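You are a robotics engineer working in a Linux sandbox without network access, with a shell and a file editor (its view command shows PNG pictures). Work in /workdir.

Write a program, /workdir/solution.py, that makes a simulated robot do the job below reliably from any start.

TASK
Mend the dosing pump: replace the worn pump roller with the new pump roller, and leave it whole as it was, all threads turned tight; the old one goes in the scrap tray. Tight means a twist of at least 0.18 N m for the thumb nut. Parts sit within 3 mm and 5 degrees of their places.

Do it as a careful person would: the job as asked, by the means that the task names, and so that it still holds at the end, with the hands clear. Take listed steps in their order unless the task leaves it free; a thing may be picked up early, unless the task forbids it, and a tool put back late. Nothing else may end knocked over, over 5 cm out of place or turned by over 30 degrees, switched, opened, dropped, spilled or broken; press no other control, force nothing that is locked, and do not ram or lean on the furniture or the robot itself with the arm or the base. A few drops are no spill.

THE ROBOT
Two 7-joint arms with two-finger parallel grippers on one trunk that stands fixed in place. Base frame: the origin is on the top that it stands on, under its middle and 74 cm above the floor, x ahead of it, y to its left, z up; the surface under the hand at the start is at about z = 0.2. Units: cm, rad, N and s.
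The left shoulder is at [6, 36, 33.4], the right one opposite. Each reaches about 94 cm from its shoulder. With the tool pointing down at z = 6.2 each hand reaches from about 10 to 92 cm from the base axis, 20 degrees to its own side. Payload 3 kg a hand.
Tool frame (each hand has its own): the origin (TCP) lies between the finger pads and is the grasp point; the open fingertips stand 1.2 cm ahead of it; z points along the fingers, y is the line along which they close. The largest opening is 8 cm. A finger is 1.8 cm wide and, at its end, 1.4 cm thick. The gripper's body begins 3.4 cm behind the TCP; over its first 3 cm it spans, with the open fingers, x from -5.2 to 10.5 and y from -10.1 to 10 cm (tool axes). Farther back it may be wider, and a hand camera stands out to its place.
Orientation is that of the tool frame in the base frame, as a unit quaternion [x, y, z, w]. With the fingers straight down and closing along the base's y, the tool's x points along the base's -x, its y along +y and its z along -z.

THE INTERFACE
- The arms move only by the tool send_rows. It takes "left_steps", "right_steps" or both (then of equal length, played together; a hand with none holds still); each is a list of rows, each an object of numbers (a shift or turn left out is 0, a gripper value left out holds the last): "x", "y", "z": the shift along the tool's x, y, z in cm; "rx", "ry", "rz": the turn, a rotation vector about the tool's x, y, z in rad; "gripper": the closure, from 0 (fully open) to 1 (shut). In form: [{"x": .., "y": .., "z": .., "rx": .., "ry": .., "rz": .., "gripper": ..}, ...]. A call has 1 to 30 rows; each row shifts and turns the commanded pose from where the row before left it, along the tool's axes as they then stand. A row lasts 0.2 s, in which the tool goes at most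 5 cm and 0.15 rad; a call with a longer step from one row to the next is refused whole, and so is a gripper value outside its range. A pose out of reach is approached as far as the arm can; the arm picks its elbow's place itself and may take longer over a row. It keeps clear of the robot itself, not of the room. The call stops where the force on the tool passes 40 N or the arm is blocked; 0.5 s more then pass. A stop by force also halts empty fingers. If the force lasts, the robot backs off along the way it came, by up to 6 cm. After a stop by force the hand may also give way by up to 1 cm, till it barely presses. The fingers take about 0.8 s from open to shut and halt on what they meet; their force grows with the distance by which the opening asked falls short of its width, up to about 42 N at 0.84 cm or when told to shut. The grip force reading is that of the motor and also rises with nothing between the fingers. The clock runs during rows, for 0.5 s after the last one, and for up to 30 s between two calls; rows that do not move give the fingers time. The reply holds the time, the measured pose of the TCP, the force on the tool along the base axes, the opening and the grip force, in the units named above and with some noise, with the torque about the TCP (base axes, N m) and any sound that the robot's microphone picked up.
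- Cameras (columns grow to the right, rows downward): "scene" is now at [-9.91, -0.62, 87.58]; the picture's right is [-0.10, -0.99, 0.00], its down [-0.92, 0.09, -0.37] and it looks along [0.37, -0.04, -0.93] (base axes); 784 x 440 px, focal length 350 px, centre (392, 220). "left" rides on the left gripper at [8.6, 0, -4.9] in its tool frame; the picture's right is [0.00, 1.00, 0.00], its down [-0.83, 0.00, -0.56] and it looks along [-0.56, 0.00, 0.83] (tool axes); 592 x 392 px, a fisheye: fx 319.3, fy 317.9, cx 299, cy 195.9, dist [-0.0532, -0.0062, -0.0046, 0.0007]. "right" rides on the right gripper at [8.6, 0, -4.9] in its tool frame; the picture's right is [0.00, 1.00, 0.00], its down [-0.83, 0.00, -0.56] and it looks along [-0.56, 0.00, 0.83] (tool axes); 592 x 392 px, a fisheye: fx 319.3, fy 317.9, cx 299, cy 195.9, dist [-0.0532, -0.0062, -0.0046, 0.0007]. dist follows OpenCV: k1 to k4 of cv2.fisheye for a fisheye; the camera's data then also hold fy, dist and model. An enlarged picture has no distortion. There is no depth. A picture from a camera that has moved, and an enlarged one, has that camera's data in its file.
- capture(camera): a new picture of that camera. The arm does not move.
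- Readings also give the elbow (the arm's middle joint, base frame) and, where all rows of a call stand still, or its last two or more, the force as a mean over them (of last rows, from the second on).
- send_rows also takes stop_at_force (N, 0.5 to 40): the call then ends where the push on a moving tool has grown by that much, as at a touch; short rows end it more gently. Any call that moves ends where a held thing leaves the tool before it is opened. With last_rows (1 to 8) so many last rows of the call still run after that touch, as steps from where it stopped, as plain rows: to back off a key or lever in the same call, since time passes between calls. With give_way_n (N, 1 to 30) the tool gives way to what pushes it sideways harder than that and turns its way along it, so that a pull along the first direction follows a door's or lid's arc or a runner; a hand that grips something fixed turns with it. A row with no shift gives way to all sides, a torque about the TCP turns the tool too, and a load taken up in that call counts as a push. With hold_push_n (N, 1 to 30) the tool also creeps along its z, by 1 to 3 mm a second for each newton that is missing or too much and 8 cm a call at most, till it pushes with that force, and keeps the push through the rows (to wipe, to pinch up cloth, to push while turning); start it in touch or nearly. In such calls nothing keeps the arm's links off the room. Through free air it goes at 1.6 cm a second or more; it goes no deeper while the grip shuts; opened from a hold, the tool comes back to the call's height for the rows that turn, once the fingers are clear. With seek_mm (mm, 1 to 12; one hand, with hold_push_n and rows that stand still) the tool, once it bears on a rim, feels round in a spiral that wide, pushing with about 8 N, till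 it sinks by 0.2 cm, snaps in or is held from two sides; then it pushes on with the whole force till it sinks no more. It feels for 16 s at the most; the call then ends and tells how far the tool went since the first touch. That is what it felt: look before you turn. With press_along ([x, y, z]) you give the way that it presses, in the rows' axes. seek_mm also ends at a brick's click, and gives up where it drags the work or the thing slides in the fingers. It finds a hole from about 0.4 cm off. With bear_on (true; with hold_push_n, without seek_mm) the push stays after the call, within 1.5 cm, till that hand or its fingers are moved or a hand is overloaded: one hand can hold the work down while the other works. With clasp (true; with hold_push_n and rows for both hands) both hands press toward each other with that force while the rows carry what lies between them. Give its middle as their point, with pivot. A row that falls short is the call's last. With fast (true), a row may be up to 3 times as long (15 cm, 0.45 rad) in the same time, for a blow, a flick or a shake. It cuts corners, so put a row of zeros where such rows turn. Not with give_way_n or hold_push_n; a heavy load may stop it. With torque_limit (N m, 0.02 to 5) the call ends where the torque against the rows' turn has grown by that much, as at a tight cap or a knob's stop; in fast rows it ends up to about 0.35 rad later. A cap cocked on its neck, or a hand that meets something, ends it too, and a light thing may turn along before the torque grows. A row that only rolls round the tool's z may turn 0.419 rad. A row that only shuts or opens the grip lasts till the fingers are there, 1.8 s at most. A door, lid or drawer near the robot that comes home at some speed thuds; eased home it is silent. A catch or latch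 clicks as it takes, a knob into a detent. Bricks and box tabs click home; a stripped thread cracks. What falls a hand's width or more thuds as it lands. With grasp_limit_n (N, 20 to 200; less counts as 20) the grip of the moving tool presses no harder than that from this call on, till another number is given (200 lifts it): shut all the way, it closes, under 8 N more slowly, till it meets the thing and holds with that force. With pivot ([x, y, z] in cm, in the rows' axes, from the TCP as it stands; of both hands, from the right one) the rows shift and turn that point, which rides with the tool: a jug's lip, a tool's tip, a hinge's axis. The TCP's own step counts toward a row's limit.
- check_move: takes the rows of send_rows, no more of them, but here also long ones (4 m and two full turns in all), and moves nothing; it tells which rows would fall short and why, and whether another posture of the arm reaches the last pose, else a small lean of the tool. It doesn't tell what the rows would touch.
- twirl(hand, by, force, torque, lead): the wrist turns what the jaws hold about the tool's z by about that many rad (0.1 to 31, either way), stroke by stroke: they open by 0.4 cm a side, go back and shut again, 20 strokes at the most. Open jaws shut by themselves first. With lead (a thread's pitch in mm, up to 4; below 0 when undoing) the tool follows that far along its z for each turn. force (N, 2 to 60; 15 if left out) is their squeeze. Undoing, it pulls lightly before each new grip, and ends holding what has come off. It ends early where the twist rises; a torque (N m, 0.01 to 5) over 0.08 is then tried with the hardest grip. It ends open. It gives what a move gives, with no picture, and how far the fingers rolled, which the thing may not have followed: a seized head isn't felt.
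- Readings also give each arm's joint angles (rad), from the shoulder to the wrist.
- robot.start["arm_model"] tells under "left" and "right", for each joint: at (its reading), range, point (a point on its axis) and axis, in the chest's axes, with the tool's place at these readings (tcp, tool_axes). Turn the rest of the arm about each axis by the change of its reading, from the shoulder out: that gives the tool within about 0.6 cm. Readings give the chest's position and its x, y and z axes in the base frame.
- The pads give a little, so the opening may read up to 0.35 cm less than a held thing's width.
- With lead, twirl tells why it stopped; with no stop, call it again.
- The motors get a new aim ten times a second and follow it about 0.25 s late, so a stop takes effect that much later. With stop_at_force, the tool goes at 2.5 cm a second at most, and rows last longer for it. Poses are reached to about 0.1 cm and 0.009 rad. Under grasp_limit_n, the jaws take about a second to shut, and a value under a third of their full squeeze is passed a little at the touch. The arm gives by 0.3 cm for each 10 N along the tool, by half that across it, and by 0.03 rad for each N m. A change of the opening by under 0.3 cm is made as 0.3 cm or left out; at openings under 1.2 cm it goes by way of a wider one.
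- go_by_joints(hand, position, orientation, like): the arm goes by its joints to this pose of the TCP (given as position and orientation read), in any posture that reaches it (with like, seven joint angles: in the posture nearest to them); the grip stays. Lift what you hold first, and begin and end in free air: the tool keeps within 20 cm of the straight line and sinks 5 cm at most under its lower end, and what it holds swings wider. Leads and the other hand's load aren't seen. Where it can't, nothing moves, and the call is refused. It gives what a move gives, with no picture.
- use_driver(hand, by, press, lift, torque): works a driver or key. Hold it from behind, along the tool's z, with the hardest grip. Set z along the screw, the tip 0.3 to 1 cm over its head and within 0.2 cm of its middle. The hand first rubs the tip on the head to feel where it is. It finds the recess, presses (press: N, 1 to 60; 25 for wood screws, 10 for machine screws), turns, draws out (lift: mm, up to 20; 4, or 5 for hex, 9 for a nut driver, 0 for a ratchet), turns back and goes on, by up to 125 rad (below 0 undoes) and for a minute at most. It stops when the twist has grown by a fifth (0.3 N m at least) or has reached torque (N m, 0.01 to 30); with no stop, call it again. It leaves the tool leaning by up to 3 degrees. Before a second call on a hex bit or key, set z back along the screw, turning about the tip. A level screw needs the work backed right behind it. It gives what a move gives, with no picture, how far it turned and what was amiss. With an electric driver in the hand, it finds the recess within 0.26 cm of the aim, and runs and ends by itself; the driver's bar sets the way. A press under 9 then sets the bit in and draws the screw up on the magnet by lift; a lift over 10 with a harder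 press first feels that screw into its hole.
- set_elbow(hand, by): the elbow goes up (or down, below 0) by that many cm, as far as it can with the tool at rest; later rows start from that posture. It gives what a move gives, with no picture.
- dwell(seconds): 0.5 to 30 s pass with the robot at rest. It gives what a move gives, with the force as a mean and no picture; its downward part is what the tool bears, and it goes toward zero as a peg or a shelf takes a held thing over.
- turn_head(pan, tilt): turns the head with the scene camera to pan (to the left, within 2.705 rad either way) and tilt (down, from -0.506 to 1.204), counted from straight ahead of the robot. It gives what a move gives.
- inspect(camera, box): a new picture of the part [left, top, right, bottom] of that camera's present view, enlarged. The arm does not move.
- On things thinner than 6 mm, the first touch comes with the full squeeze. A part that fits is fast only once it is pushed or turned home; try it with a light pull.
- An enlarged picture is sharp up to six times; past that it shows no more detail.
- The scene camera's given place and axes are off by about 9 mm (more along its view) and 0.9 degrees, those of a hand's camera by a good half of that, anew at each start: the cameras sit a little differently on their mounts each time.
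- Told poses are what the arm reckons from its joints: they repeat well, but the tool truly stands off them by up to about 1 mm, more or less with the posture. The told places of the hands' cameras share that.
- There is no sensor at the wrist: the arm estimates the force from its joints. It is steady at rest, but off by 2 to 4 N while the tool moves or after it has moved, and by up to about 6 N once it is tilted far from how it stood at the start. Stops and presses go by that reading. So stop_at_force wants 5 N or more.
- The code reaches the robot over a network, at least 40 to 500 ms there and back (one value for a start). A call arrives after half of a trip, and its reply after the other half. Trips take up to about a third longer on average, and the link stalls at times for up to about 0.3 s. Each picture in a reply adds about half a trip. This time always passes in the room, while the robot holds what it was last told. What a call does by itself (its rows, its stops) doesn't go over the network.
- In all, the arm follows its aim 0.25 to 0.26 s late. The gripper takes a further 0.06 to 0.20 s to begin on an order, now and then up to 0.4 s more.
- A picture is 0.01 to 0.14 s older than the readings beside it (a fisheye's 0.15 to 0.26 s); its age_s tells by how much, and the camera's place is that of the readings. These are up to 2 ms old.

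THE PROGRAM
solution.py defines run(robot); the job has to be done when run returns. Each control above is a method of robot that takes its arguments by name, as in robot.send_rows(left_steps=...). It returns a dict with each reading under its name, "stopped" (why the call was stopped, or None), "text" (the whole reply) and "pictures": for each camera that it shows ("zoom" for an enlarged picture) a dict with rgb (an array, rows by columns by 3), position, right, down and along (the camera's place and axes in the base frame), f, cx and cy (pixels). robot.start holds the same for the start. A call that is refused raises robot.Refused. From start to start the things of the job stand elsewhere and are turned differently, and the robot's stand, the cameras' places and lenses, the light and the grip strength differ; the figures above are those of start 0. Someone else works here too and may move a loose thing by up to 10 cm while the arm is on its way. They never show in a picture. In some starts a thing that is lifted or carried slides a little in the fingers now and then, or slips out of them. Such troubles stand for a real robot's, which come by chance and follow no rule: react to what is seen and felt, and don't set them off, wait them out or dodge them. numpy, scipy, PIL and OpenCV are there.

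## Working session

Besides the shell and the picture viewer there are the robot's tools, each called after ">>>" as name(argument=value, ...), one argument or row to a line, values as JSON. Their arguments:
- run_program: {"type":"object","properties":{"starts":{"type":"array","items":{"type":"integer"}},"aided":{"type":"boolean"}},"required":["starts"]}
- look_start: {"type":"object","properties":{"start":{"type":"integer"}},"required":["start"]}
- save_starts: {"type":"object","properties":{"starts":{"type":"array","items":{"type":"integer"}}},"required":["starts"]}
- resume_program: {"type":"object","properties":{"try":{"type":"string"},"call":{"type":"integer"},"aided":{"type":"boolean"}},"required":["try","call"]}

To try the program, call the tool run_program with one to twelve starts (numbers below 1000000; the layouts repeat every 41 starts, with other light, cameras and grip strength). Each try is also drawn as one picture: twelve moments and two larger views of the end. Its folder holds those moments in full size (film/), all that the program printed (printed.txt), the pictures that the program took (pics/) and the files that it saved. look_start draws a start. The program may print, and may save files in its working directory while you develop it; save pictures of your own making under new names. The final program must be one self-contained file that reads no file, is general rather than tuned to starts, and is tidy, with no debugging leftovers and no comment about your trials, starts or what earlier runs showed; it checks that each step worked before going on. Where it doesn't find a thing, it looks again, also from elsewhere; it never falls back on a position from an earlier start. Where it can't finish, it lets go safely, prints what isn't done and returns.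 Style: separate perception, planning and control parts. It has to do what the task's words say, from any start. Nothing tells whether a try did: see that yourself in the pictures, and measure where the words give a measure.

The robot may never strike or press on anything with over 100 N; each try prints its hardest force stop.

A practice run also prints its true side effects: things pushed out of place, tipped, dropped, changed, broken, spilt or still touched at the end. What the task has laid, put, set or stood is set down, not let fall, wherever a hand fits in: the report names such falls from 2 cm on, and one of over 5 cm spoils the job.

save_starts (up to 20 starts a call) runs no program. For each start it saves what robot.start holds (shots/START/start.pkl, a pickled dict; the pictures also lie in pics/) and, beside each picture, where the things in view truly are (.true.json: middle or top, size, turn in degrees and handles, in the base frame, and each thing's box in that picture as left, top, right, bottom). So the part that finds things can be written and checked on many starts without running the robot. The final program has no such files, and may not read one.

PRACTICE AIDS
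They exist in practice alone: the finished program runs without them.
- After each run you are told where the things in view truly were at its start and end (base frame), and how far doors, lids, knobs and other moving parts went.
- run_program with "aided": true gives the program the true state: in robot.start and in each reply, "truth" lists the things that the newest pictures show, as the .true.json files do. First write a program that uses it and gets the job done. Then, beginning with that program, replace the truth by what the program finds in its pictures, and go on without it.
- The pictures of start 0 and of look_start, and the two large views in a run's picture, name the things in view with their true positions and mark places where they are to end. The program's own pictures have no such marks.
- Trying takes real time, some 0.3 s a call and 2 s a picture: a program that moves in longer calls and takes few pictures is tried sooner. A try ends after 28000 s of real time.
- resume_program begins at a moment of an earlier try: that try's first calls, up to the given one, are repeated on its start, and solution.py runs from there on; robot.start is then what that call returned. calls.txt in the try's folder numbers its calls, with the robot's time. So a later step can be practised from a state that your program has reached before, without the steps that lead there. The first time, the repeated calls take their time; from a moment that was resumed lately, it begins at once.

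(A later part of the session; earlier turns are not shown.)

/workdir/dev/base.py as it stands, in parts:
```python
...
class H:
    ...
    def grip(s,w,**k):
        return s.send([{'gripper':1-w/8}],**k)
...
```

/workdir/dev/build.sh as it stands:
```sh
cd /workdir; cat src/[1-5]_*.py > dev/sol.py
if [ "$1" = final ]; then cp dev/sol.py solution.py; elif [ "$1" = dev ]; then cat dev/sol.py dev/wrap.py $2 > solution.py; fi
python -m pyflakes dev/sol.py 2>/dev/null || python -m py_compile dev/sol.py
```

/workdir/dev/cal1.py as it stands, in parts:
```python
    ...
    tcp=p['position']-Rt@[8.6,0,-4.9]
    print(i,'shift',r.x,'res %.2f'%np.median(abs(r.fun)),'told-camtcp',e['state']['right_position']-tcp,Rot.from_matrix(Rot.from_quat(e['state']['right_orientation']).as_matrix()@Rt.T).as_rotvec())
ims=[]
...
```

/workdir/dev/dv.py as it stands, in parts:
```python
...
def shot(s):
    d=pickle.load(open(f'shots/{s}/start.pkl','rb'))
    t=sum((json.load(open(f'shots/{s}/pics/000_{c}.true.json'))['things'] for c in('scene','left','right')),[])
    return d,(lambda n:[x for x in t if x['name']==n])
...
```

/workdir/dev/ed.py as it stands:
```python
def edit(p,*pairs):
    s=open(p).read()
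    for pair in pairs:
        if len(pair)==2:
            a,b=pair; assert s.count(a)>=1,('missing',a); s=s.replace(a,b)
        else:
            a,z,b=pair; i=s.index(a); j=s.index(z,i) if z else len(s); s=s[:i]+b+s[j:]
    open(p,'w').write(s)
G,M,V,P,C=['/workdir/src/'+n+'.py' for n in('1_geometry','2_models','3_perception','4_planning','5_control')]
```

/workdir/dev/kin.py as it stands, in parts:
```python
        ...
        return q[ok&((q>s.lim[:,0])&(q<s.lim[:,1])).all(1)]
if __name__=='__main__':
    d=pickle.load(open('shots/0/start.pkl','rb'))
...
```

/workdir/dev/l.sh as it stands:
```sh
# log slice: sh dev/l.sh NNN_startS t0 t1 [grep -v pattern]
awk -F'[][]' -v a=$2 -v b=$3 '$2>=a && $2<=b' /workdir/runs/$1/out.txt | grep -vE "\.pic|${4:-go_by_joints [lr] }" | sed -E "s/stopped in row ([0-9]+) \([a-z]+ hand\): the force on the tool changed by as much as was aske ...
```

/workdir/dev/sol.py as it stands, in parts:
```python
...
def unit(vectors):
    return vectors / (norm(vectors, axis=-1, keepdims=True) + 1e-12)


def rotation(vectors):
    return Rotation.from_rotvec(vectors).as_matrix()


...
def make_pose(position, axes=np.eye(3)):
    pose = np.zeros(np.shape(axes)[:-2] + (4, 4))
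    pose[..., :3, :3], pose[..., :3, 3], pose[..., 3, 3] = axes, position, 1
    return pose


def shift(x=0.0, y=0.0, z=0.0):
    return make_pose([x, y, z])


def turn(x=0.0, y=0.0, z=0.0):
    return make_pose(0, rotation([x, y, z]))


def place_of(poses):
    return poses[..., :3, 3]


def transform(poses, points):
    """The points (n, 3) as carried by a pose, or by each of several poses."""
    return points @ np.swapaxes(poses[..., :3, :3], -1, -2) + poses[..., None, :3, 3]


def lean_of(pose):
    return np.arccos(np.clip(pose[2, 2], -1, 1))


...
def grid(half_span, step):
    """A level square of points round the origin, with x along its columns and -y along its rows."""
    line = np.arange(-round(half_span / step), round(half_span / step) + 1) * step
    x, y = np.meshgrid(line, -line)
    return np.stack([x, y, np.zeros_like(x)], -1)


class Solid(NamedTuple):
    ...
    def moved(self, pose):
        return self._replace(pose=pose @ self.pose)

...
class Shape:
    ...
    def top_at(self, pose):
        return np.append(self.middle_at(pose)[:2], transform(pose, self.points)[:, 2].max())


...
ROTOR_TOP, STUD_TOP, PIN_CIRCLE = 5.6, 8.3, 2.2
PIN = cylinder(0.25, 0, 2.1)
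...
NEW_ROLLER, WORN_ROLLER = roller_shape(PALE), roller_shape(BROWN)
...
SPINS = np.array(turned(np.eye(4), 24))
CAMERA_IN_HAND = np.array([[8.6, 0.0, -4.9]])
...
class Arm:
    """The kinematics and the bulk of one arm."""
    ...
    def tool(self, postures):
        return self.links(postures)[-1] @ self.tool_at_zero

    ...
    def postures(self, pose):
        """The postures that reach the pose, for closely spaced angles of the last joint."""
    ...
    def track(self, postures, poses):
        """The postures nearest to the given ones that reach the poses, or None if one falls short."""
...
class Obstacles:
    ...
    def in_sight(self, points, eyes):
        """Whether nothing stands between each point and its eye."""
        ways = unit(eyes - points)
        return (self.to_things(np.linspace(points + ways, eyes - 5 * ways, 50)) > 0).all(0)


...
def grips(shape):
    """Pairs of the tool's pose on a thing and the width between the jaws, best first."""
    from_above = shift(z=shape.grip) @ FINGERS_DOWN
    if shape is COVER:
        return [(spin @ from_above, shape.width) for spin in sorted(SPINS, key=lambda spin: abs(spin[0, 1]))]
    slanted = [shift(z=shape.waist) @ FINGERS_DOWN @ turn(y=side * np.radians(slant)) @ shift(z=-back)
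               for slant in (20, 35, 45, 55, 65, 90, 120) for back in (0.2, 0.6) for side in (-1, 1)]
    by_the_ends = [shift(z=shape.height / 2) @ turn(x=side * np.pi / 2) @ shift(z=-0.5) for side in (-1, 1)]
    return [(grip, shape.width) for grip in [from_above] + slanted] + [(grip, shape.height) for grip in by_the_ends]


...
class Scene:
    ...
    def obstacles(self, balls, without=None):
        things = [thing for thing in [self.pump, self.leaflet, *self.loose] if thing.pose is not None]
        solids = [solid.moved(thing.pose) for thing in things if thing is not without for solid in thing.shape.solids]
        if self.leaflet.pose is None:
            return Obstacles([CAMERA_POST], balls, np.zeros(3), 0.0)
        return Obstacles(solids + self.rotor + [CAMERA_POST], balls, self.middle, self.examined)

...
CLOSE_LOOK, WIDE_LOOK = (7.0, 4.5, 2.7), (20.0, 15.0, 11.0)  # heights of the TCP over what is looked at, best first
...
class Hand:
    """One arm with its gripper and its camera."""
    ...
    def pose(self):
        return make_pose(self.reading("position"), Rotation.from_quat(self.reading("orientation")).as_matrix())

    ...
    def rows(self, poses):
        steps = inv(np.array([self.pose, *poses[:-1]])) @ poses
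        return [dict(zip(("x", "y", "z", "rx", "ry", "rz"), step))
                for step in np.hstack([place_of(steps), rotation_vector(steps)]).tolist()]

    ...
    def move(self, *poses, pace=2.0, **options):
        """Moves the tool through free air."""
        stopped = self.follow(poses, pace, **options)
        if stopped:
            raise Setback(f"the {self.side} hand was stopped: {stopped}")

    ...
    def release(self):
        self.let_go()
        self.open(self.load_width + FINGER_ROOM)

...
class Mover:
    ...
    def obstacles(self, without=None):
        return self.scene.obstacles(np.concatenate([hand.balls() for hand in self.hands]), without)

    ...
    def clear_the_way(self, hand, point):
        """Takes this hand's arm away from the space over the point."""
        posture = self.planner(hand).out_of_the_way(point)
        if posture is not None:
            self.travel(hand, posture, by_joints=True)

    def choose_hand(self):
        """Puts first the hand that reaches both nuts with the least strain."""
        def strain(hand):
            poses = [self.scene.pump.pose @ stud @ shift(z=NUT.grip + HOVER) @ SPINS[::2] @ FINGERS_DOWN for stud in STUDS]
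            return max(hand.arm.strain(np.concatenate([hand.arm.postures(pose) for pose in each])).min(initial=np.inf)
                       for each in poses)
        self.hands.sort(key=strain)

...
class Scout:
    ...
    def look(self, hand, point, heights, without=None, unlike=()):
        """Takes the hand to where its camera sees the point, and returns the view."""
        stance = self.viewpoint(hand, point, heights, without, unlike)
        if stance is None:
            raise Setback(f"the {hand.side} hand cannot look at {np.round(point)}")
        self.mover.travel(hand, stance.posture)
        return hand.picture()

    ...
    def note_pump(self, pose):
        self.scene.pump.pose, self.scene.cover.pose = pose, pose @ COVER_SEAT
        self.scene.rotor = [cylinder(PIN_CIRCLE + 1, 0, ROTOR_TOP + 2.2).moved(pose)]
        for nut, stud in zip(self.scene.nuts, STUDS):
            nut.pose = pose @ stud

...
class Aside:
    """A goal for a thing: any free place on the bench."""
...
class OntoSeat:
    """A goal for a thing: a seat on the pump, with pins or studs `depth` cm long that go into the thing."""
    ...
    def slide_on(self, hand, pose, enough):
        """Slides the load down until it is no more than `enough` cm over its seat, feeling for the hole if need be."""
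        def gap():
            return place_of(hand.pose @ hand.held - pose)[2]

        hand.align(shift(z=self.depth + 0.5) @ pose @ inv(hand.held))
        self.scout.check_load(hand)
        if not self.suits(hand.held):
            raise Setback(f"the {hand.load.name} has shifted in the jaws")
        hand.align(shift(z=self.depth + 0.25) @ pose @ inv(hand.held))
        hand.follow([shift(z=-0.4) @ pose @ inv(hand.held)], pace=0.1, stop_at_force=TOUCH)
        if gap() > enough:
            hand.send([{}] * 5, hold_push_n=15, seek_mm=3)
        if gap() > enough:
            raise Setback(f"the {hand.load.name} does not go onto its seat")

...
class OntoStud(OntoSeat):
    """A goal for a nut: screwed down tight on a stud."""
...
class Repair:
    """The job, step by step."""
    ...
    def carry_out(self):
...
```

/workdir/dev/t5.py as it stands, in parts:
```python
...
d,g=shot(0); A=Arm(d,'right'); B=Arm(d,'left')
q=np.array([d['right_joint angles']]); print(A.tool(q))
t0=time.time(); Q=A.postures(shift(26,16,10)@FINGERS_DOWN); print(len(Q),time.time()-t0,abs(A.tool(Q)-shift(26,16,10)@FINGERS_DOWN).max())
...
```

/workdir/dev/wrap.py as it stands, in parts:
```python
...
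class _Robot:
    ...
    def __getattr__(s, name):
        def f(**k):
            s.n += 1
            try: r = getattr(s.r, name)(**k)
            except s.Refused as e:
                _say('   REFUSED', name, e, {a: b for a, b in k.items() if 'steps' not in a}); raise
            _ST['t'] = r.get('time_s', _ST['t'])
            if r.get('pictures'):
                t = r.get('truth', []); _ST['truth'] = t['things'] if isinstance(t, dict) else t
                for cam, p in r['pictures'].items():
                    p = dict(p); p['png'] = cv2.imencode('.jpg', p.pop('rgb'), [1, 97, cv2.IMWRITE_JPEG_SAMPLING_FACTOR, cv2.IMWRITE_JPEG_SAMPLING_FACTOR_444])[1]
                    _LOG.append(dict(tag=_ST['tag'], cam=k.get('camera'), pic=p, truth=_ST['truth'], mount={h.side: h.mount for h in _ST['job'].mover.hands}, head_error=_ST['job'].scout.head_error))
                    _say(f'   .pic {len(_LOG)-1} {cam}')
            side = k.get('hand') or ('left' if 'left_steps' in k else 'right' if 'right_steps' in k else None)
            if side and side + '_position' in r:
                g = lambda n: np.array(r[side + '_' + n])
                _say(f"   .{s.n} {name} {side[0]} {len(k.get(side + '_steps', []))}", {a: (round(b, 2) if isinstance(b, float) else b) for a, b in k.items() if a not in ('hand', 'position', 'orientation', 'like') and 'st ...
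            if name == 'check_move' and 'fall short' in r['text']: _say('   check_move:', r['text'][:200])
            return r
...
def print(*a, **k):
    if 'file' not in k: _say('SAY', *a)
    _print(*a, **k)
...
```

>>> run_program(
  starts=[0,3,28,2,17,22],
  aided=true,
)

```text
start 0: the program ran to its end; ended at 1189 s after 431 calls; force stops 0; side effects: none; picture: runs/011_start0/film.png
truly, at the start (base frame, cm): pump roller middle [17.1, 14.5, 1.3], turned 62.0 degrees; pump roller middle [27.1, 8.6, 6.9], turned -90.0 degrees; pump roller middle [27.1, 12.4, 6.9], turned -90.0 degrees; pump cover middle [26.0, 10.5, 8.6], turned -90.0 degrees; thumb nut middle [26.0, 16.5, 9.1], turned -90.0 degrees; thumb nut middle [26.0, 4.5, 9.1], turned -90.0 degrees; worn pump roller middle [23.8, 10.5, 6.9], turned -90.0 degrees; doser scrap top [19.6, -8.2, 0.6], turned -76.0 degrees; coffee cup middle [81.2, -3.9, 17.3], turned -20.0 degrees; dosing pump leaflet middle [49.3, 10.0, 13.5], turned -87.0 degrees; onion end middle [80.0, 14.1, 15.9], turned -70.0 degrees; saucer middle [79.0, -17.0, 14.9], turned -90.0 degrees; carrot end middle [85.9, 13.2, 15.8], turned -79.0 degrees; dinner plate middle [83.5, 16.5, 15.2], turned -50.0 degrees; cabbage stalk middle [83.0, 19.0, 16.0], turned -90.0 degrees; cutlery cup middle [78.0, -32.5, 20.3], turned -90.0 degrees
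truly, at the end (base frame, cm): pump roller middle [23.8, 10.5, 6.9], turned 39.0 degrees; pump roller middle [27.1, 8.6, 6.9], turned -90.0 degrees; pump roller middle [27.1, 12.4, 6.9], turned -90.0 degrees; pump cover middle [25.9, 10.5, 8.6], turned -90.0 degrees; thumb nut middle [26.0, 16.5, 9.1], turned -97.0 degrees; thumb nut middle [26.0, 4.5, 9.1], turned 73.0 degrees; worn pump roller middle [19.6, -8.3, 1.7], turned -28.0 degrees; doser scrap top [19.6, -8.2, 0.6], turned -76.0 degrees; dosing pump leaflet middle [49.3, 10.0, 13.5], turned -87.0 degrees; scrap tray middle [19.6, -8.2, 1.3], turned -76.0 degrees
Done: look round.
Done: take off the nuts.
Done: take off the cover.
Done: scrap the worn roller.
Done: fit the new roller.
Done: put the cover back.
Done: screw the nuts tight.

start 3: the program ran to its end; ended at 1229 s after 461 calls; force stops 0; side effects: none; picture: runs/011_start3/film.png
truly, at the start (base frame, cm): pump roller middle [17.6, 21.2, 1.1], turned 18.0 degrees; pump roller middle [32.1, 8.6, 6.9], turned -90.0 degrees; pump roller middle [32.1, 12.4, 6.9], turned -90.0 degrees; pump cover middle [31.0, 10.5, 8.6], turned -90.0 degrees; thumb nut middle [31.0, 16.5, 9.1], turned -90.0 degrees; thumb nut middle [31.0, 4.5, 9.1], turned -90.0 degrees; worn pump roller middle [28.8, 10.5, 6.9], turned -90.0 degrees; doser scrap top [33.1, -9.8, 0.6], turned -58.0 degrees; coffee cup middle [86.2, -3.9, 17.3], turned -20.0 degrees; dosing pump leaflet middle [57.6, 18.4, 13.5], turned -89.0 degrees; onion end middle [85.0, 14.2, 15.9], turned -70.0 degrees; saucer middle [84.0, -17.0, 14.9], turned -90.0 degrees; dinner plate middle [88.5, 16.5, 15.2], turned -50.0 degrees; carrot end middle [90.9, 13.2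, 15.8], turned -79.0 degrees; cabbage stalk middle [88.0, 19.0, 16.0], turned -90.0 degrees; cutlery cup middle [83.0, -32.5, 20.3], turned -90.0 degrees
truly, at the end (base frame, cm): pump roller middle [28.8, 10.5, 6.9], turned 0.0 degrees; pump roller middle [32.1, 8.6, 6.9], turned -90.0 degrees; pump roller middle [32.1, 12.4, 6.9], turned -90.0 degrees; pump cover middle [31.0, 10.5, 8.6], turned -90.0 degrees; thumb nut middle [31.0, 16.5, 9.1], turned -25.0 degrees; thumb nut middle [31.0, 4.5, 9.1], turned 178.0 degrees; worn pump roller middle [33.2, -10.0, 1.7], turned 178.0 degrees; doser scrap top [33.1, -9.8, 0.6], turned -58.0 degrees; dosing pump leaflet middle [57.6, 18.4, 13.5], turned -89.0 degrees; scrap tray middle [33.1, -9.8, 1.3], turned -58.0 degrees
Done: look round.
Done: take off the nuts.
Done: take off the cover.
Done: scrap the worn roller.
Done: fit the new roller.
Done: put the cover back.
Done: screw the nuts tight.

start 28: the program ran to its end; ended at 983 s after 521 calls; force stops 0; side effects: none; picture: runs/011_start28/film.png
truly, at the start (base frame, cm): pump roller middle [24.0, 56.2, 1.3], turned 125.0 degrees; pump roller middle [32.1, 33.6, 6.9], turned -90.0 degrees; pump roller middle [32.1, 37.4, 6.9], turned -90.0 degrees; pump cover middle [31.0, 35.5, 8.6], turned -90.0 degrees; thumb nut middle [31.0, 41.5, 9.1], turned -90.0 degrees; thumb nut middle [31.0, 29.5, 9.1], turned -90.0 degrees; worn pump roller middle [28.8, 35.5, 6.9], turned -90.0 degrees; doser scrap top [34.9, 18.0, 0.6], turned -102.0 degrees; cutlery cup middle [83.0, -7.5, 20.3], turned -90.0 degrees; saucer middle [84.0, 8.0, 14.9], turned -90.0 degrees; flushing cap middle [41.7, 2.0, 1.0], turned -90.0 degrees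; wash arm middle [48.5, -6.2, 1.5], turned -90.0 degrees; dosing pump leaflet middle [56.9, 33.7, 13.5], turned -94.0 degrees; coffee cup middle [86.2, 21.1, 17.3], turned -20.0 degrees; drive jet middle [41.7, -3.5, 1.1], turned -90.0 degrees; wash jet middle [41.7, -9.0, 1.1], turned -90.0 degrees
truly, at the end (base frame, cm): pump roller middle [32.1, 33.6, 6.9], turned -90.0 degrees; pump roller middle [32.1, 37.4, 6.9], turned -90.0 degrees; pump cover middle [15.9, 11.4, 1.8], turned -150.0 degrees; thumb nut middle [26.5, 51.9, 2.0], turned -56.0 degrees; thumb nut middle [38.6, 50.6, 2.0], turned 30.0 degrees; worn pump roller middle [34.9, 18.3, 1.7], turned -33.0 degrees; doser scrap top [34.9, 18.0, 0.6], turned -102.0 degrees; flushing cap middle [41.7, 2.0, 1.0], turned -90.0 degrees; drive jet middle [41.7, -3.5, 1.1], turned -90.0 degrees; dosing pump leaflet middle [56.9, 33.7, 13.5], turned -94.0 degrees; wash arm middle [48.7, -6.9, 1.5], turned -90.0 degrees; flushing cap middle [34.2, -0.5, 1.0], turned -90.0 degrees; scrap tray middle [34.9, 18.0, 1.3], turned -102.0 degrees; wash jet middle [41.7, -9.0, 1.1], turned -90.0 degrees; cutlery cup middle [83.0, -7.5, 20.3], turned -90.0 degrees; saucer middle [84.0, 8.0, 14.9], turned -90.0 degrees
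Trying again, as the left arm finds no free way.
Trying again, as the left arm finds no free way.
Done: look round.
Done: take off the nuts.
Done: take off the cover.
Done: scrap the worn roller.
Trying again, as the left hand was stopped: stopped in row 3 (left hand): the force on the tool changed by as much as was asked; the commanded pose now lies on the row's line, as far along as the tool got.
Trying again, as the left hand was stopped: stopped in row 2 (left hand): the force on the tool changed by as much as was asked; the commanded pose now lies on the row's line, as far along as the tool got.
Trying again, as the new roller is no longer where it was.
Trying again, as the left hand was stopped: stopped in row 3 (left hand): the force on the tool changed by as much as was asked; the commanded pose now lies on the row's line, as far along as the tool got.
Trying again, as the left hand was stopped: stopped in row 3 (left hand): the force on the tool changed by as much as was asked; the commanded pose now lies on the row's line, as far along as the tool got.
Trying again, as the jaws have missed the new roller.
Trying again, as the left hand was stopped: stopped in row 4 (left hand): the force on the tool changed by as much as was asked; the commanded pose now lies on the row's line, as far along as the tool got.
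Trying again, as the left hand was stopped: stopped in row 4 (left hand): the force on the tool changed by as much as was asked; the commanded pose now lies on the row's line, as far along as the tool got.
Trying again, as the left hand was stopped: stopped in row 4 (left hand): the force on the tool changed by as much as was asked; the commanded pose now lies on the row's line, as far along as the tool got.
Trying again, as the left hand was stopped: stopped in row 4 (left hand): the force on the tool changed by as much as was asked; the commanded pose now lies on the row's line, as far along as the tool got.
Giving up, as the new roller could not be brought to its place.
Not done: fit the new roller, put the cover back, screw the nuts tight.

start 2: the program ran to its end; ended at 1468 s after 558 calls; force stops 0; side effects: none; picture: runs/011_start2/film.png
truly, at the start (base frame, cm): pump roller middle [29.8, 37.4, 1.3], turned 43.0 degrees; pump roller middle [32.1, 13.6, 6.9], turned -90.0 degrees; pump roller middle [32.1, 17.4, 6.9], turned -90.0 degrees; pump cover middle [31.0, 15.5, 8.6], turned -90.0 degrees; thumb nut middle [31.0, 21.5, 9.1], turned -90.0 degrees; thumb nut middle [31.0, 9.5, 9.1], turned -90.0 degrees; worn pump roller middle [28.8, 15.5, 6.9], turned -90.0 degrees; doser scrap top [12.3, 18.1, 0.4], turned -84.0 degrees; dosing pump leaflet middle [54.0, 25.4, 13.5], turned -96.0 degrees; coffee cup middle [86.2, 1.1, 17.3], turned -20.0 degrees; onion end middle [85.0, 19.1, 15.9], turned -70.0 degrees
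truly, at the end (base frame, cm): pump roller middle [28.8, 15.5, 6.9], turned 29.0 degrees; pump roller middle [32.1, 13.6, 6.9], turned -90.0 degrees; pump roller middle [32.1, 17.4, 6.9], turned -90.0 degrees; pump cover middle [31.0, 15.5, 8.6], turned -90.0 degrees; thumb nut middle [31.0, 21.5, 9.1], turned -77.0 degrees; thumb nut middle [31.0, 9.5, 9.1], turned 4.0 degrees; worn pump roller middle [12.2, 18.0, 1.5], turned 49.0 degrees; doser scrap top [12.3, 18.1, 0.4], turned -84.0 degrees; dosing pump leaflet middle [54.0, 25.4, 13.5], turned -96.0 degrees; scrap tray middle [12.3, 18.1, 1.1], turned -84.0 degrees
Done: look round.
Done: take off the nuts.
Done: take off the cover.
Done: scrap the worn roller.
Done: fit the new roller.
Trying again, as the cover has slipped out of the fingers.
Trying again, as the cover is not to be found.
Done: put the cover back.
Done: screw the nuts tight.

start 17: the program ran to its end; ended at 203 s after 136 calls; force stops 0; side effects: none; picture: runs/011_start17/film.png
truly, at the start (base frame, cm): pump roller middle [13.3, 24.4, 1.1], turned -4.0 degrees; pump roller middle [27.1, 8.6, 6.9], turned -90.0 degrees; pump roller middle [27.1, 12.4, 6.9], turned -90.0 degrees; pump cover middle [26.0, 10.5, 8.6], turned -90.0 degrees; thumb nut middle [26.0, 16.5, 9.1], turned -90.0 degrees; thumb nut middle [26.0, 4.5, 9.1], turned -90.0 degrees; worn pump roller middle [23.8, 10.5, 6.9], turned -90.0 degrees; doser scrap top [30.8, -8.8, 0.6], turned -75.0 degrees; dosing pump leaflet middle [53.9, 17.3, 13.5], turned -88.0 degrees; coffee cup middle [81.2, -3.9, 17.3], turned -20.0 degrees; onion end middle [80.0, 14.1, 15.9], turned -70.0 degrees; dinner plate middle [83.5, 16.5, 15.2], turned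 -50.0 degrees; cabbage stalk middle [83.0, 19.0, 16.0], turned -90.0 degrees; carrot end middle [85.9, 13.2, 15.8], turned -79.0 degrees; saucer middle [79.0, -17.0, 14.9], turned -90.0 degrees; scrap tray middle [30.8, -8.8, 1.3], turned -75.0 degrees
truly, at the end (base frame, cm): pump roller middle [13.3, 24.4, 1.1], turned -4.0 degrees; pump roller middle [27.1, 8.6, 6.9], turned -90.0 degrees; pump roller middle [27.1, 12.4, 6.9], turned -90.0 degrees; pump cover middle [26.0, 10.5, 8.6], turned -90.0 degrees; thumb nut middle [26.0, 16.5, 9.1], turned -90.0 degrees; thumb nut middle [26.0, 4.5, 9.1], turned -90.0 degrees; worn pump roller middle [23.8, 10.5, 6.9], turned -90.0 degrees; doser scrap top [30.8, -8.8, 0.6], turned -75.0 degrees; scrap tray middle [30.8, -8.8, 1.3], turned -75.0 degrees; flushing cap middle [36.7, -23.0, 1.0], turned -90.0 degrees; dosing pump leaflet middle [53.9, 17.3, 13.5], turned -88.0 degrees; flushing cap middle [29.2, -25.5, 1.0], turned -90.0 degrees; rinse arm middle [43.5, -63.0, 1.7], turned -90.0 degrees; wash jet middle [21.7, -23.0, 1.1], turned -90.0 degrees
Trying again, as the left arm was stopped: it finds no way.
Trying again, as the left arm was stopped: it finds no way.
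Trying again, as the left arm was stopped: it finds no way.
Trying again, as the left arm was stopped: it finds no way.
Giving up, as the left arm was stopped: it finds no way.
Not done: look round, take off the nuts, take off the cover, scrap the worn roller, fit the new roller, put the cover back, screw the nuts tight.

start 22: the program ran to its end; ended at 1342 s after 425 calls; force stops 0; side effects: none; picture: runs/011_start22/film.png
truly, at the start (base frame, cm): pump roller middle [21.4, 20.9, 1.1], turned -17.0 degrees; pump roller middle [32.1, 8.6, 6.9], turned -90.0 degrees; pump roller middle [32.1, 12.4, 6.9], turned -90.0 degrees; pump cover middle [31.0, 10.5, 8.6], turned -90.0 degrees; thumb nut middle [31.0, 16.5, 9.1], turned -90.0 degrees; thumb nut middle [31.0, 4.5, 9.1], turned -90.0 degrees; worn pump roller middle [28.8, 10.5, 6.9], turned -90.0 degrees; doser scrap top [22.8, -9.5, 0.6], turned -122.0 degrees; dosing pump leaflet middle [52.5, 12.6, 13.5], turned -76.0 degrees; coffee cup middle [86.2, -3.9, 17.3], turned -20.0 degrees; onion end middle [85.0, 14.2, 15.9], turned -70.0 degrees; saucer middle [84.0, -17.0, 14.9], turned -90.0 degrees; flushing cap middle [41.7, -23.0, 1.0], turned -90.0 degrees
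truly, at the end (base frame, cm): pump roller middle [28.8, 10.5, 6.9], turned -33.0 degrees; pump roller middle [32.1, 8.6, 6.9], turned -90.0 degrees; pump roller middle [32.1, 12.4, 6.9], turned -90.0 degrees; pump cover middle [30.9, 10.5, 8.6], turned -90.0 degrees; thumb nut middle [31.0, 16.5, 9.1], turned -167.0 degrees; thumb nut middle [31.0, 4.5, 9.1], turned -95.0 degrees; worn pump roller middle [22.7, -9.5, 1.7], turned -38.0 degrees; doser scrap top [22.8, -9.5, 0.6], turned -122.0 degrees; dosing pump leaflet middle [52.5, 12.6, 13.5], turned -76.0 degrees; scrap tray middle [22.8, -9.5, 1.3], turned -122.0 degrees
Done: look round.
Done: take off the nuts.
Done: take off the cover.
Done: scrap the worn roller.
Done: fit the new roller.
Done: put the cover back.
Done: screw the nuts tight.
```

```bash
cd /workdir; grep -v "   \." runs/011_start28/out.txt | grep -E "new roller|SAY|joint_way: \[\]|joint_way: 0" | cut -c1-150 | head -36; echo; grep -v "   \." runs/011_start17/out.txt | sed -E 's/([0-9]\.[0-9][0-9])[0-9]+/\1/g; s/.orientation.: \[[^]]*\]//' | cut -c1-230 | sed -n 3,24p
```

```text
[55] SAY Trying again, as the left arm finds no free way.
[96] sightings: new roller at [30.87 35.56  0.2 ] 0.33[25.3 27.1  1.2] 0.26[21.9 28.2  1.2] 0.22[20.4 29.   1.2] (pic 14, cpu 0.8)
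[96] sightings: new roller at [30.87 35.56  0.2 ] 0.35[44.  48.5  1.2] (pic 15, cpu 0.5)
[96] sightings: new roller at [48.87 35.56  0.2 ] 0.36[44.1 48.6  1.2] (pic 16, cpu 0.5)
[96] sightings: new roller at [39.87 51.15  0.2 ] 0.22[42.8 46.4  1.2] (pic 17, cpu 0.4)
[96] sightings: new roller at [21.87 51.15  0.2 ]  (pic 18, cpu 0.3)
[96] sightings: new roller at [12.87 35.56  0.2 ]  (pic 19, cpu 0.4)
[96] sightings: new roller at [21.87 19.97  0.2 ] 0.52[30.2 26.7  1.2] 0.50[22.6  9.6  1.2] (pic 20, cpu 0.5)
[110] SAY Trying again, as the left arm finds no free way.
[121] examine: new roller False sc 0.39 [30.09 27.03  1.24] lean 89.4 ERR [-2.01 -6.57 -5.66] truetilt 0 (pic 22, cpu 0.5)
[122] sightings: new roller at [30.87 35.56  0.2 ]  (pic 23, cpu 0.7)
[122] sightings: new roller at [30.87 35.56  0.2 ]  (pic 24, cpu 0.4)
[122] sightings: new roller at [48.87 35.56  0.2 ]  (pic 25, cpu 0.4)
[122] sightings: new roller at [39.87 51.15  0.2 ]  (pic 26, cpu 0.4)
[122] sightings: new roller at [21.87 51.15  0.2 ]  (pic 27, cpu 0.3)
[122] sightings: new roller at [12.87 35.56  0.2 ]  (pic 28, cpu 0.3)
[122] sightings: new roller at [21.87 19.97  0.2 ] 0.49[22.6  9.6  1.2] (pic 29, cpu 0.4)
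[122] sightings: new roller at [39.87 19.97  0.2 ] 0.55[48.6  8.5  1.2] 0.40[49.   2.9  1.2] 0.36[26.4 12.9  1.2] (pic 30, cpu 0.7)
[142] examine: new roller True sc 0.51 [48.66  9.02  1.8 ] lean 86.4 ERR [ 16.56 -24.58  -5.1 ] truetilt 0 (pic 32, cpu 0.7)
[142] SAY Done: look round.
[345] sightings: new roller at [47.57  9.04  1.73] 0.60[48.6  8.5  1.2] 0.38[49.   2.8  1.2] 0.30[48.7 -2.9  1.2] (pic 39, cpu 0.3)
[566] sightings: new roller at [47.57  9.04  1.73] 0.59[48.6  8.5  1.2] 0.31[48.9 -2.4  1.2] 0.21[48.7  1.7  1.2] (pic 49, cpu 0.3)
[589] SAY Done: take off the nuts.
[614] sightings: new roller at [47.57  9.04  1.73] 0.61[48.6  8.5  1.2] 0.37[48.6  1.6  1.2] 0.28[48.7 -2.9  1.2] (pic 59, cpu 0.3)
[635] SAY Done: take off the cover.
[706] SAY Done: scrap the worn roller.
[720] examine: new roller True sc 0.55 [48.77  8.88  2.02] lean 83.7 ERR [ 16.67 -24.72  -4.88] truetilt 0 (pic 79, cpu 0.5)
[720] plan_pick: new roller left OntoSeat none (pic 79, cpu 0.0)
[720] plan_pick: new roller left Aside cost 6.5 slant -35 (pic 79, cpu 0.8)
[730] confirm: new roller [0.01 0.09 0.  ] sc 0.61 [48.78  8.97  2.02] lean 83.7 ERR [ 16.68 -24.63  -4.88] truetilt 0 (pic 80, cpu 0.0)
[736] SAY Trying again, as the left hand was stopped: stopped in row 3 (left hand): the force on the tool changed by as much as was asked; the command
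[746] examine: new roller True sc 0.56 [48.9   9.05  2.05] lean 85.8 ERR [ 16.8  -24.55  -4.85] truetilt 0 (pic 82, cpu 0.5)
[746] plan_pick: new roller left OntoSeat none (pic 82, cpu 0.0)
[746] plan_pick: new roller left Aside cost 7.3 slant -35 (pic 82, cpu 0.8)
[757] confirm: new roller [ 0.   -0.21  0.  ] sc 0.63 [48.9   8.84  2.05] lean 85.8 ERR [ 16.8  -24.76  -4.85] truetilt 0 (pic 83, cpu 0.0)
[763] SAY Trying again, as the left hand was stopped: stopped in row 2 (left hand): the force on the tool changed by as much as was asked; the command

[38] sightings: scrap tray at [26.12 10.54  0.2 ]  (pic 7, cpu 0.1)
[38] sightings: scrap tray at [26.12 10.54  0.2 ]  (pic 8, cpu 0.0)
[38] sightings: scrap tray at [44.12 10.54  0.2 ]  (pic 9, cpu 0.1)
[38] sightings: scrap tray at [35.12 26.13  0.2 ]  (pic 10, cpu 0.0)
[38] sightings: scrap tray at [17.12 26.13  0.2 ]  (pic 11, cpu 0.0)
[38] sightings: scrap tray at [ 8.12 10.54  0.2 ]  (pic 12, cpu 0.0)
[38] sightings: scrap tray at [17.12 -5.05  0.2 ]  (pic 13, cpu 0.0)
[38] sightings: scrap tray at [35.12 -5.05  0.2 ]  (pic 14, cpu 0.1)
[43] sightings: scrap tray at [44.12 10.54  0.2 ] 0.93[31.  -8.5  1.3] (pic 15, cpu 0.1)
[53] examine: scrap tray True sc 0.86 [31.   -8.66  1.12] lean 0.0 ERR [0.2  0.14 0.52] truetilt None (pic 17, cpu 0.4)
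[54] sightings: new roller at [26.12 10.54  0.2 ] 0.34[19.7 22.2  1.2] 0.31[19.3 27.7  1.3] 0.29[19.3 24.4  1.2] (pic 18, cpu 1.7)
[54] sightings: new roller at [26.12 10.54  0.2 ] 0.84[25.7  1.9  1.2] 0.68[13.  24.9  1.3] 0.34[ 18.  -11.9   1.2] (pic 19, cpu 0.5)
[72] examine: new roller False sc 0.31 [28.07  1.5   1.2 ] lean 90.4 ERR [ 0.97 -7.1  -5.7 ] truetilt 0 (pic 21, cpu 0.4)
[72] joint_way: 2 from [-0.85 -0.2  -0.01  2.1   0.    1.24 -0.8 ] to [-1.86 -0.2   0.    2.1   0.    1.24 -0.8 ] (pic 21, cpu 0.0)
[76] joint_way: 6 from [ 1.27  0.1  -0.21  2.74  0.06  0.3  -3.19] to [-1.06 -0.2   0.    2.1   0.    1.24 -0.8 ] (pic 21, cpu 0.4)
[88] joint_way: 7 from [-1.8  -0.2  -0.05  2.1  -0.01  1.24 -0.79] to [ 0.87  0.12  0.27  2.99  2.44 -0.05 -1.3 ] (pic 21, cpu 1.1)
[102]    REFUSED go_by_joints it found no way there; nothing moved {'hand': 'left', 'position': [17.03, 24.86, 5.10], , 'like': [0.87, 0.11, 0.27, 2.99, 2.44, -0.04, -1.29]}
[102]    check_move: left hand would fall short: row 6 (row 6: the arm would meet the robot's body; short by 3.7 cm and 0.08 rad; no clear posture reaches the last pose from here; it does with the tool turned by [0.19, 
[102] SAY Trying again, as the left arm was stopped: it finds no way.
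[102] joint_way: 6 from [ 1.17 -0.35  0.39  2.86  2.16  0.02 -0.82] to [-1.86 -0.2   0.    2.1   0.    1.24 -0.8 ] (pic 21, cpu 0.0)
[114] joint_way: 6 from [-1.78 -0.2  -0.07  2.1  -0.02  1.24 -0.79] to [ 0.76  0.13 -0.26  2.96 -2.58 -0.06 -3.2 ] (pic 21, cpu 0.3)
[124]    REFUSED go_by_joints it found no way there; nothing moved {'hand': 'left', 'position': [17.03, 24.86, 5.10], , 'like': [0.76, 0.13, -0.26, 2.96, -2.58, -0.06, -3.19]}
```

```bash
cd /workdir; cat > dev/mock.py <<'E'
"""Kinematic dry run of the planning on saved layouts: python dev/mock.py [-v] starts..."""
from dv import *
import sol, types
class Mock:
    class Refused(Exception): pass
    def __init__(s,d):
        s.start=d; s.arm={h:Arm(d,h) for h in('left','right')}; s.q={h:np.array(d[h+'_joint angles']) for h in s.arm}; s.w={h:8 for h in s.arm}; s.nj=0; s.want=2
    def reply(s,stopped=None):
        r={'stopped':stopped,'text':''}
        for h in s.arm:
            T=s.arm[h].tool(s.q[h][None])[0]; r.update({h+'_position':T[:3,3],h+'_orientation':Rotation.from_matrix(T[:3,:3]).as_quat(),h+'_joint angles':s.q[h],h+'_width':s.w[h]})
        return r
    def run(s,h,rows):
        q=s.q[h]; T=s.arm[h].tool(q[None])[0]
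        for r in rows:
            v=np.array([r.get(k,0) for k in('x','y','z','rx','ry','rz')]); T=T@make_pose(v[:3],rotation(v[3:]))
            q=s.arm[h].track(q[None]+0.003,T[None])
            if q is None: return None
            q=q[0]
        c=s.arm[h].postures(T)
        if len(c) and norm(c-q,axis=1).min()<0.3: q=c[norm(c-q,axis=1).argmin()]
        return q
    def send_rows(s,left_steps=None,right_steps=None,**k):
        h='left' if left_steps else 'right'; rows=left_steps or right_steps
        if 'gripper' in rows[0]: g=rows[0]['gripper']; s.w[h]=s.want if g==1 else 8*(1-g); return s.reply()
        q=s.run(h,rows)
        if q is not None: s.q[h]=q
        return s.reply()
    def check_move(s,left_steps=None,right_steps=None): return {'text':'fall short' if s.run('left' if left_steps else 'right',left_steps or right_steps) is None else ''}
    def go_by_joints(s,hand,like,**k): s.q[hand]=np.array(like); s.nj+=1; return s.reply()
    def twirl(s,**k): return s.reply('come off torque asked')
    def dwell(s,**k): return s.reply()
def dry(start,verbose=False,override=None,slip=None):
    d,T=shot(start); R=Mock(d); job=Repair(R); sc=job.scene; log=[]
    say=lambda *a:log.append(' '.join(map(str,a)))
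    sol.print=lambda t:None if t.startswith('Done') else say('!!',t)
    c=T('pump cover')[0]; P=make_pose([*c['centre'][:2],.2])@turn(z=np.radians(c['yaw']+90))
    lf=T('dosing pump leaflet') or [{'centre':np.add(c['centre'],[23,3,0]),'yaw':-90}]
    new=min(T('pump roller'),key=lambda x:x['centre'][2]); tr_=T('doser scrap')[0]
    truth={sc.new_roller:make_pose(np.add(new['centre'],[0,0,-1.1])),sc.tray:make_pose([*tr_['top'][:2],.2])@turn(z=np.radians(tr_['yaw']+90)),sc.worn_roller:P@shift(-2.2,0,ROTOR_TOP)}
    if override: override(sc,truth,P)
    sol.Hand.picture=lambda h:types.SimpleNamespace(eye=transform(h.pose,CAMERA_IN_HAND)[0])
    S=job.scout
    def find_pump():
        S.note_pump(P); job.mover.choose_hand()
        for h in job.mover.hands[::-1]: job.mover.clear_the_way(h,sc.middle)
        sc.leaflet.pose=make_pose([*lf[0]['centre'][:2],.2])@turn(z=np.radians(lf[0]['yaw']+90))@shift(-9.4)
    def survey():
        vs=[]; knob,*nuts=(t.shape.top_at(t.pose) for t in[sc.cover,*sc.nuts])
        for p,hh in [(knob,CLOSE_LOOK)]*2+[(p,CLOSE_LOOK[-1:]) for p in(*nuts,knob)]: vs.append(S.look(job.mover.hands[0],p,hh,unlike=vs))
        sc.spots=(sc.middle+grid(27,1.5)).reshape(-1,3); r=transform(inv(P),sc.spots)
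        sc.bare=np.min([abs(r[:,0]+8.5),abs(r[:,1]+23),abs(r[:,1]-25)],0)*job.mover.obstacles().in_sight(sc.spots,S.head_view.eye)*(r[:,1]>-23)
    def examine(h,t,g,*a):
        t.pose=g; a=S.look(h,t.shape.top_at(g),CLOSE_LOOK,t); b=S.look(h,t.shape.top_at(g),CLOSE_LOOK,t,unlike=[a]); t.last=g
        base=norm(unit(a.eye-place_of(g))-unit(b.eye-place_of(g)))
        if base<0.35: say('small baseline',t.name,round(base,2))
        return True
    def worn():
        w=truth[sc.worn_roller]; sc.rotor=[WORN_ROLLER.solids[0].moved(P@sp@inv(P)@w) for sp in SPINS[8::8]]+[PIN.moved(w)]; sc.worn_roller.pose=w; return make_pose(place_of(w))
    S.find_pump,S.survey_pump,S.examine,S.find_worn_roller=find_pump,survey,examine,worn
    S.guesses=lambda t:[t.pose if t.pose is not None else truth.get(t,t.last)]
    S.confirm=lambda h,t:np.zeros(3); S.check_load=lambda h:None; S.keep_track=lambda:None
    def put(g,h,pose):
        t=h.load; h.move(pose@inv(h.held)); h.release(); g.tight=True
        if lean_of(t.pose)<0.5: t.pose=t.last=make_pose(place_of(pose)*[1,1,0]+[0,0,pose[2,3] if lean_of(pose)<.01 else .2])@turn(z=np.arctan2(pose[1,0],pose[0,0]))
        truth.pop(t,None); say(f'  {t.name[:8]}>{type(g).__name__[:6]}{place_of(pose)[:2].round().astype(int)}'+(f' lean{np.degrees(lean_of(pose)):.0f}' if lean_of(pose)>.01 else ''))
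        if slip: slip(sc,t,P)
    sol.Aside.put=sol.OntoSeat.put=sol.OntoStud.put=put
    take=job.fitter.take
    def take2(h,t,st,grip,width):
        R.want=width; sl=np.degrees(np.arctan2(-grip[0,2],-grip[2,2]))
        if abs(sl)>1 or h is not job.mover.hands[0]: say(f'  [{h.side} slant {sl:.0f} cost {st.cost:.1f}]')
        take(h,t,st,grip,width)
    job.fitter.take=take2
    t0=time.process_time(); job.carry_out()
    print(start,job.mover.hands[0].side,f'cpu {time.process_time()-t0:.0f} swings {R.nj}',''.join(l for l in log if verbose or '>' not in l or ('Aside' in l and 'new' in l))[:600 if not verbose else None],flush=True)
    return job
if __name__=='__main__':
    for a in sys.argv[1:]:
        if a!='-v': dry(int(a),'-v' in sys.argv)
E
cd dev && python - <<'E'
from ed import *
edit(P,('''    slanted = [shift(z=shape.waist)''','''    leaning = [from_above @ turn(y=lean) for lean in (0, -0.2, 0.2)]
    slanted = [shift(z=shape.waist)'''),('for grip in [from_above] + slanted]','for grip in leaning + slanted]'))
edit(C,('hold_push_n=15, seek_mm=3)','hold_push_n=15, seek_mm=3, press_along=(-hand.pose[2, :3]).tolist())'))
E
cd ..; sh dev/build.sh; export OMP_NUM_THREADS=1; (timeout 500 python dev/mock.py -v 17 28 0 & timeout 500 python dev/mock.py -v 26 4 11; wait)
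```

```text
26 right cpu 16 swings 46   first th>Aside[34 -4]  second t>Aside[ 29 -10]  cover>Aside[28 27]  worn rol>IntoTr[17 -8]  new roll>OntoSe[24 10]  cover>OntoSe[26 10]  first th>OntoSt[26 16]  second t>OntoSt[26  4]
17 right cpu 23 swings 127   first th>Aside[30 27]  second t>Aside[14  2]  cover>Aside[12 -8]  worn rol>IntoTr[31 -9]  [right slant -11 cost 5.7]  new roll>OntoSe[24 11]  cover>OntoSe[26 10]  first th>OntoSt[26 16]  second t>OntoSt[26  4]
4 left cpu 18 swings 163   first th>Aside[38 32] lean9  second t>Aside[ 4 72] lean9  cover>Aside[32 68]  worn rol>IntoTr[28 26]  new roll>OntoSe[29 46]  cover>OntoSe[31 46]  first th>OntoSt[31 52]  second t>OntoSt[31 40]
28 left cpu 18 swings 119   first th>Aside[20 14]  second t>Aside[32 54]  cover>Aside[12 62]  worn rol>IntoTr[35 18]  new roll>OntoSe[29 36]  cover>OntoSe[31 36]  first th>OntoSt[31 42]  second t>OntoSt[31 30]
11 right cpu 22 swings 79   first th>Aside[  8 -10] lean9  second t>Aside[ 9 14]  cover>Aside[26 30]  worn rol>IntoTr[21 -7]  new roll>OntoSe[19 10]  cover>OntoSe[21 10]  first th>OntoSt[21 16]  second t>OntoSt[21  4]
0 right cpu 15 swings 33   first th>Aside[30 27]  second t>Aside[12  3]  cover>Aside[32 -6]  worn rol>IntoTr[20 -8]  new roll>OntoSe[24 10]  cover>OntoSe[26 10]  first th>OntoSt[26 16]  second t>OntoSt[26  4]
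```

```bash
cd /workdir; grep -B4 "finds no free" runs/011_start28/out.txt | sed -E 's/ F \[[^]]*\] Mz [-0-9.]+//' | cut -c1-170; t=$(grep "has slipped" runs/011_start2/out.txt | tr -d '[]' | cut -d' ' -f1);  sh dev/l.sh 011_start2 $((t-10)) $t xx | tail -6;  sh dev/l.sh 011_start2 $t $((t+230)) "   \.|joint_way" 150 | head -36
```

```text
[51]    REFUSED go_by_joints it found no way there; nothing moved {'hand': 'left', 'position': [35.90493389539132, 22.860937962953315, 13.66044205651546], 'orientation': 
[54]    .33 send_rows l 6 {} [35.86 22.8  13.74] w 8.0 q [-1.81  0.47  1.96  2.94 -0.89  0.5   0.13]   
[54]    REFUSED go_by_joints it found no way there; nothing moved {'hand': 'left', 'position': [35.1677077077033, 26.986413848932678, 13.594784644288975], 'orientation': 
[55]    .36 send_rows l 3 {} [35.21 26.98 13.56] w 8.0 q [-1.94  0.54  1.99  2.96 -0.92  0.63  0.14]   
[55] SAY Trying again, as the left arm finds no free way.
--
[106]    .84 go_by_joints l 0 {} [36.88 21.85 13.15] w 8.0 q [-1.61  0.53  1.76  2.88 -1.01  0.55  0.56]   
[107]    .85 go_by_joints l 0 {} [40.33 21.4  13.78] w 8.0 q [-1.47  0.82  1.6   2.77 -1.28  0.78  0.77]   
[107]    REFUSED go_by_joints it found no way there; nothing moved {'hand': 'left', 'position': [33.60967948852486, 24.66469343531191, 9.21406059514906], 'orientation': [
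[110]    .88 send_rows l 5 {} [33.6  24.68  9.15] w 8.0 q [-1.69  0.23  1.83  2.98 -0.81  0.31  0.42]   
[110] SAY Trying again, as the left arm finds no free way.
[827] .341 r 7 {saf: 35} [ 15.94 -11.55 6.75] F [0.7 1.2 0.2] Mz 0.19 w 2.04 
[828] check_load: cover sc 0.66 held [ 0.07 -0.03 3.45] -0.2 [ 15.92 -11.5 5.08] lean 0.1 ERR [-0.08 -0. -0.02] truetilt 1 yawerr -0.7 (pic 79)
[828] joint_way: 7 from [ 0.67 0.3 0.69 2.64 2.51 -0.33 0.38] to [ 1.04 0.36 0.08 2.14 -0.05 0.64 1.15] (pic 79)
[831] .344 go_by_joints r 0 [24.54 -2.97 9.95] F [0.6 0.8 0.7] Mz 0.03 w 0.0 STOP stopped (right hand): the held thing left the tool; the commanded pose is now the measur
[832] .345 r 2 [24.51 -2.94 9.96] F [0.7 1.3 1.9] Mz 0.06 w 3.4 
[832] SAY Trying again, as the cover has slipped out of the fingers.
[832] SAY Trying again, as the cover has slipped out of the fingers.
[834] sightings: cover at [24.94 -1.95 0.2 ] 0.36[24.7 -0.4 2. ] 0.20[34.4 5.5 2. ] (pic 80)
[834] sightings: cover at [24.94 -1.95 0.2 ] 0.25[ 25.5 -17.7 2. ] 0.23[17.4 5.4 2. ] 0.23[13.6 -2.2 2. ] (pic 81)
[834] sightings: cover at [42.94 -1.95 0.2 ] (pic 82)
[834] sightings: cover at [33.94 13.64 0.2 ] (pic 83)
[834] sightings: cover at [15.94 13.64 0.2 ] 0.23[21.1 5.5 2. ] 0.22[14. 2.7 2. ] (pic 84)
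[834] sightings: cover at [ 6.94 -1.95 0.2 ] 0.25[ 26. -17.4 2. ] 0.23[19.4 5.7 2. ] 0.23[13.6 -2.2 2. ] (pic 85)
[834] sightings: cover at [ 15.94 -17.53 0.2 ] 0.24[ 25.5 -17.7 2. ] 0.23[14.1 2.8 2. ] (pic 86)
[834] sightings: cover at [ 33.94 -17.53 0.2 ] 0.27[ 25.5 -17.7 2. ] 0.24[14.1 2.8 2. ] (pic 87)
[852] sightings: cover at [24.94 -1.95 0.2 ] 0.40[24.2 0.8 2. ] 0.32[32.2 7.1 2. ] 0.31[26. 5.5 7.6] (pic 88)
[858] sightings: cover at [42.94 -1.95 0.2 ] (pic 89)
[867] sightings: cover at [15.94 13.64 0.2 ] 0.50[25.6 -0.9 2. ] 0.28[32.9 -6.1 2. ] 0.26[25.2 6.5 7.6] (pic 90)
[878] sightings: cover at [ 6.94 -1.95 0.2 ] 0.26[18.2 -0.2 2. ] (pic 91)
[889] sightings: cover at [ 15.94 -17.53 0.2 ] 0.26[ 25.8 -17.6 2. ] 0.22[ 30.5 -28.6 2. ] (pic 92)
[900] sightings: cover at [ 33.94 -17.53 0.2 ] 0.26[ 27.7 -23.6 2. ] (pic 93)
[900] SAY Trying again, as the cover is not to be found.
[902] sightings: cover at [24.94 -1.95 0.2 ] 0.42[27.5 7.6 2. ] 0.27[ 27.8 -18. 2. ] 0.25[34.6 8.8 7.6] (pic 94)
[902] sightings: cover at [24.94 -1.95 0.2 ] 0.54[25.3 -0.2 2. ] 0.38[22.4 -0.1 8.9] 0.24[ 25.5 -17.7 2. ] (pic 95)
[916] examine: cover True sc 0.09 [24.43 -0.12 3.44] lean 10.5 ERR [-0.07 -0.32 -0.06] truetilt 22 yawerr 6.2 (pic 97)
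[916] plan_pick: cover right OntoSeat cost 3.2 slant -0 (pic 97)
[931] confirm: cover [-0.02 0.09 0. ] sc 0.54 [24.41 -0.03 3.44] lean 10.5 ERR [-0.09 -0.23 -0.06] truetilt 22 yawerr 6.2 (pic 98)
[938] check_load: cover sc 0.40 held [-0. 0.01 3.51] 0.3 [24.39 0. 3.39] lean 10.5 ERR [-0.01 -0.1 -0.11] truetilt 22 yawerr 6.5 (pic 99)
[942] check_load: cover sc 0.40 held [0.01 0.01 3.51] 0.3 [24.81 0.17 6.49] lean 10.5 ERR [ 0.01 -0.13 -0.11] truetilt 22 yawerr 6.5 (pic 100)
[950] check_load: cover sc 0.28 held [0.01 0.01 3.51] 0.3 [30.93 15.59 11.84] lean 0.3 ERR [ 0.13 -0.01 -0.16] truetilt 16 yawerr 8.0 (pic 101)
[956] check_load: cover sc 0.29 held [0.01 0.01 3.51] 0.3 [30.95 15.5 10.76] lean 0.5 ERR [ 0.15 0. -0.14] truetilt 17 yawerr 8.0 (pic 102)
[976] examine: cover True sc 0.70 [30.26 15.54 8.59] lean 0.0 ERR [-0.04 0.04 -0.01] truetilt 0 yawerr -0.1 (pic 104)
[976] plan_pick: cover right OntoSeat cost 0.7 slant -0 (pic 104)
[984] confirm: cover [0.02 0.02 0. ] sc 0.78 [30.28 15.56 8.59] lean 0.0 ERR [-0.02 0.06 -0.01] truetilt 0 yawerr -0.1 (pic 105)
[990] check_load: cover sc 0.46 held [0.02 0.02 3.48] -0.4 [30.3 15.57 8.61] lean 0.0 ERR [-0. 0.07 0.01] truetilt 0 yawerr -0.3 (pic 106)
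[994] check_load: cover sc 0.53 held [0.02 0.02 3.49] -0.4 [30.23 15.6 11.74] lean 0.0 ERR [-0.07 0. 0.04] truetilt 0 yawerr -0.3 (pic 107)
[998] check_load: cover sc 0.51 held [0.04 0.03 3.53] -0.4 [30.98 15.47 11.82] lean 0.0 ERR [-0.02 -0.03 0.02] truetilt 0 yawerr -0.4 (pic 108)
[1001] check_load: cover sc 0.50 held [0.04 0.03 3.53] -0.4 [30.93 15.57 10.74] lean 0.1 ERR [-0.07 0.07 -0.06] truetilt 0 yawerr 0.3 (pic 109)
[1020] examine: cover True sc 0.71 [30.89 15.5 8.58] lean 0.0 ERR [-0.11 0. -0.02] truetilt 0 yawerr -0.1 (pic 111)
[1020] SAY Done: put the cover back.
[1032] examine: first thumb nut True sc 0.93 [35.41 -1.03 1.96] lean 0.0 ERR [-0.09 -0.03 -0.04] truetilt 0 (pic 113)
[1032] plan_pick: first thumb nut right OntoStud cost 0.7 slant -0 (pic 113)
```

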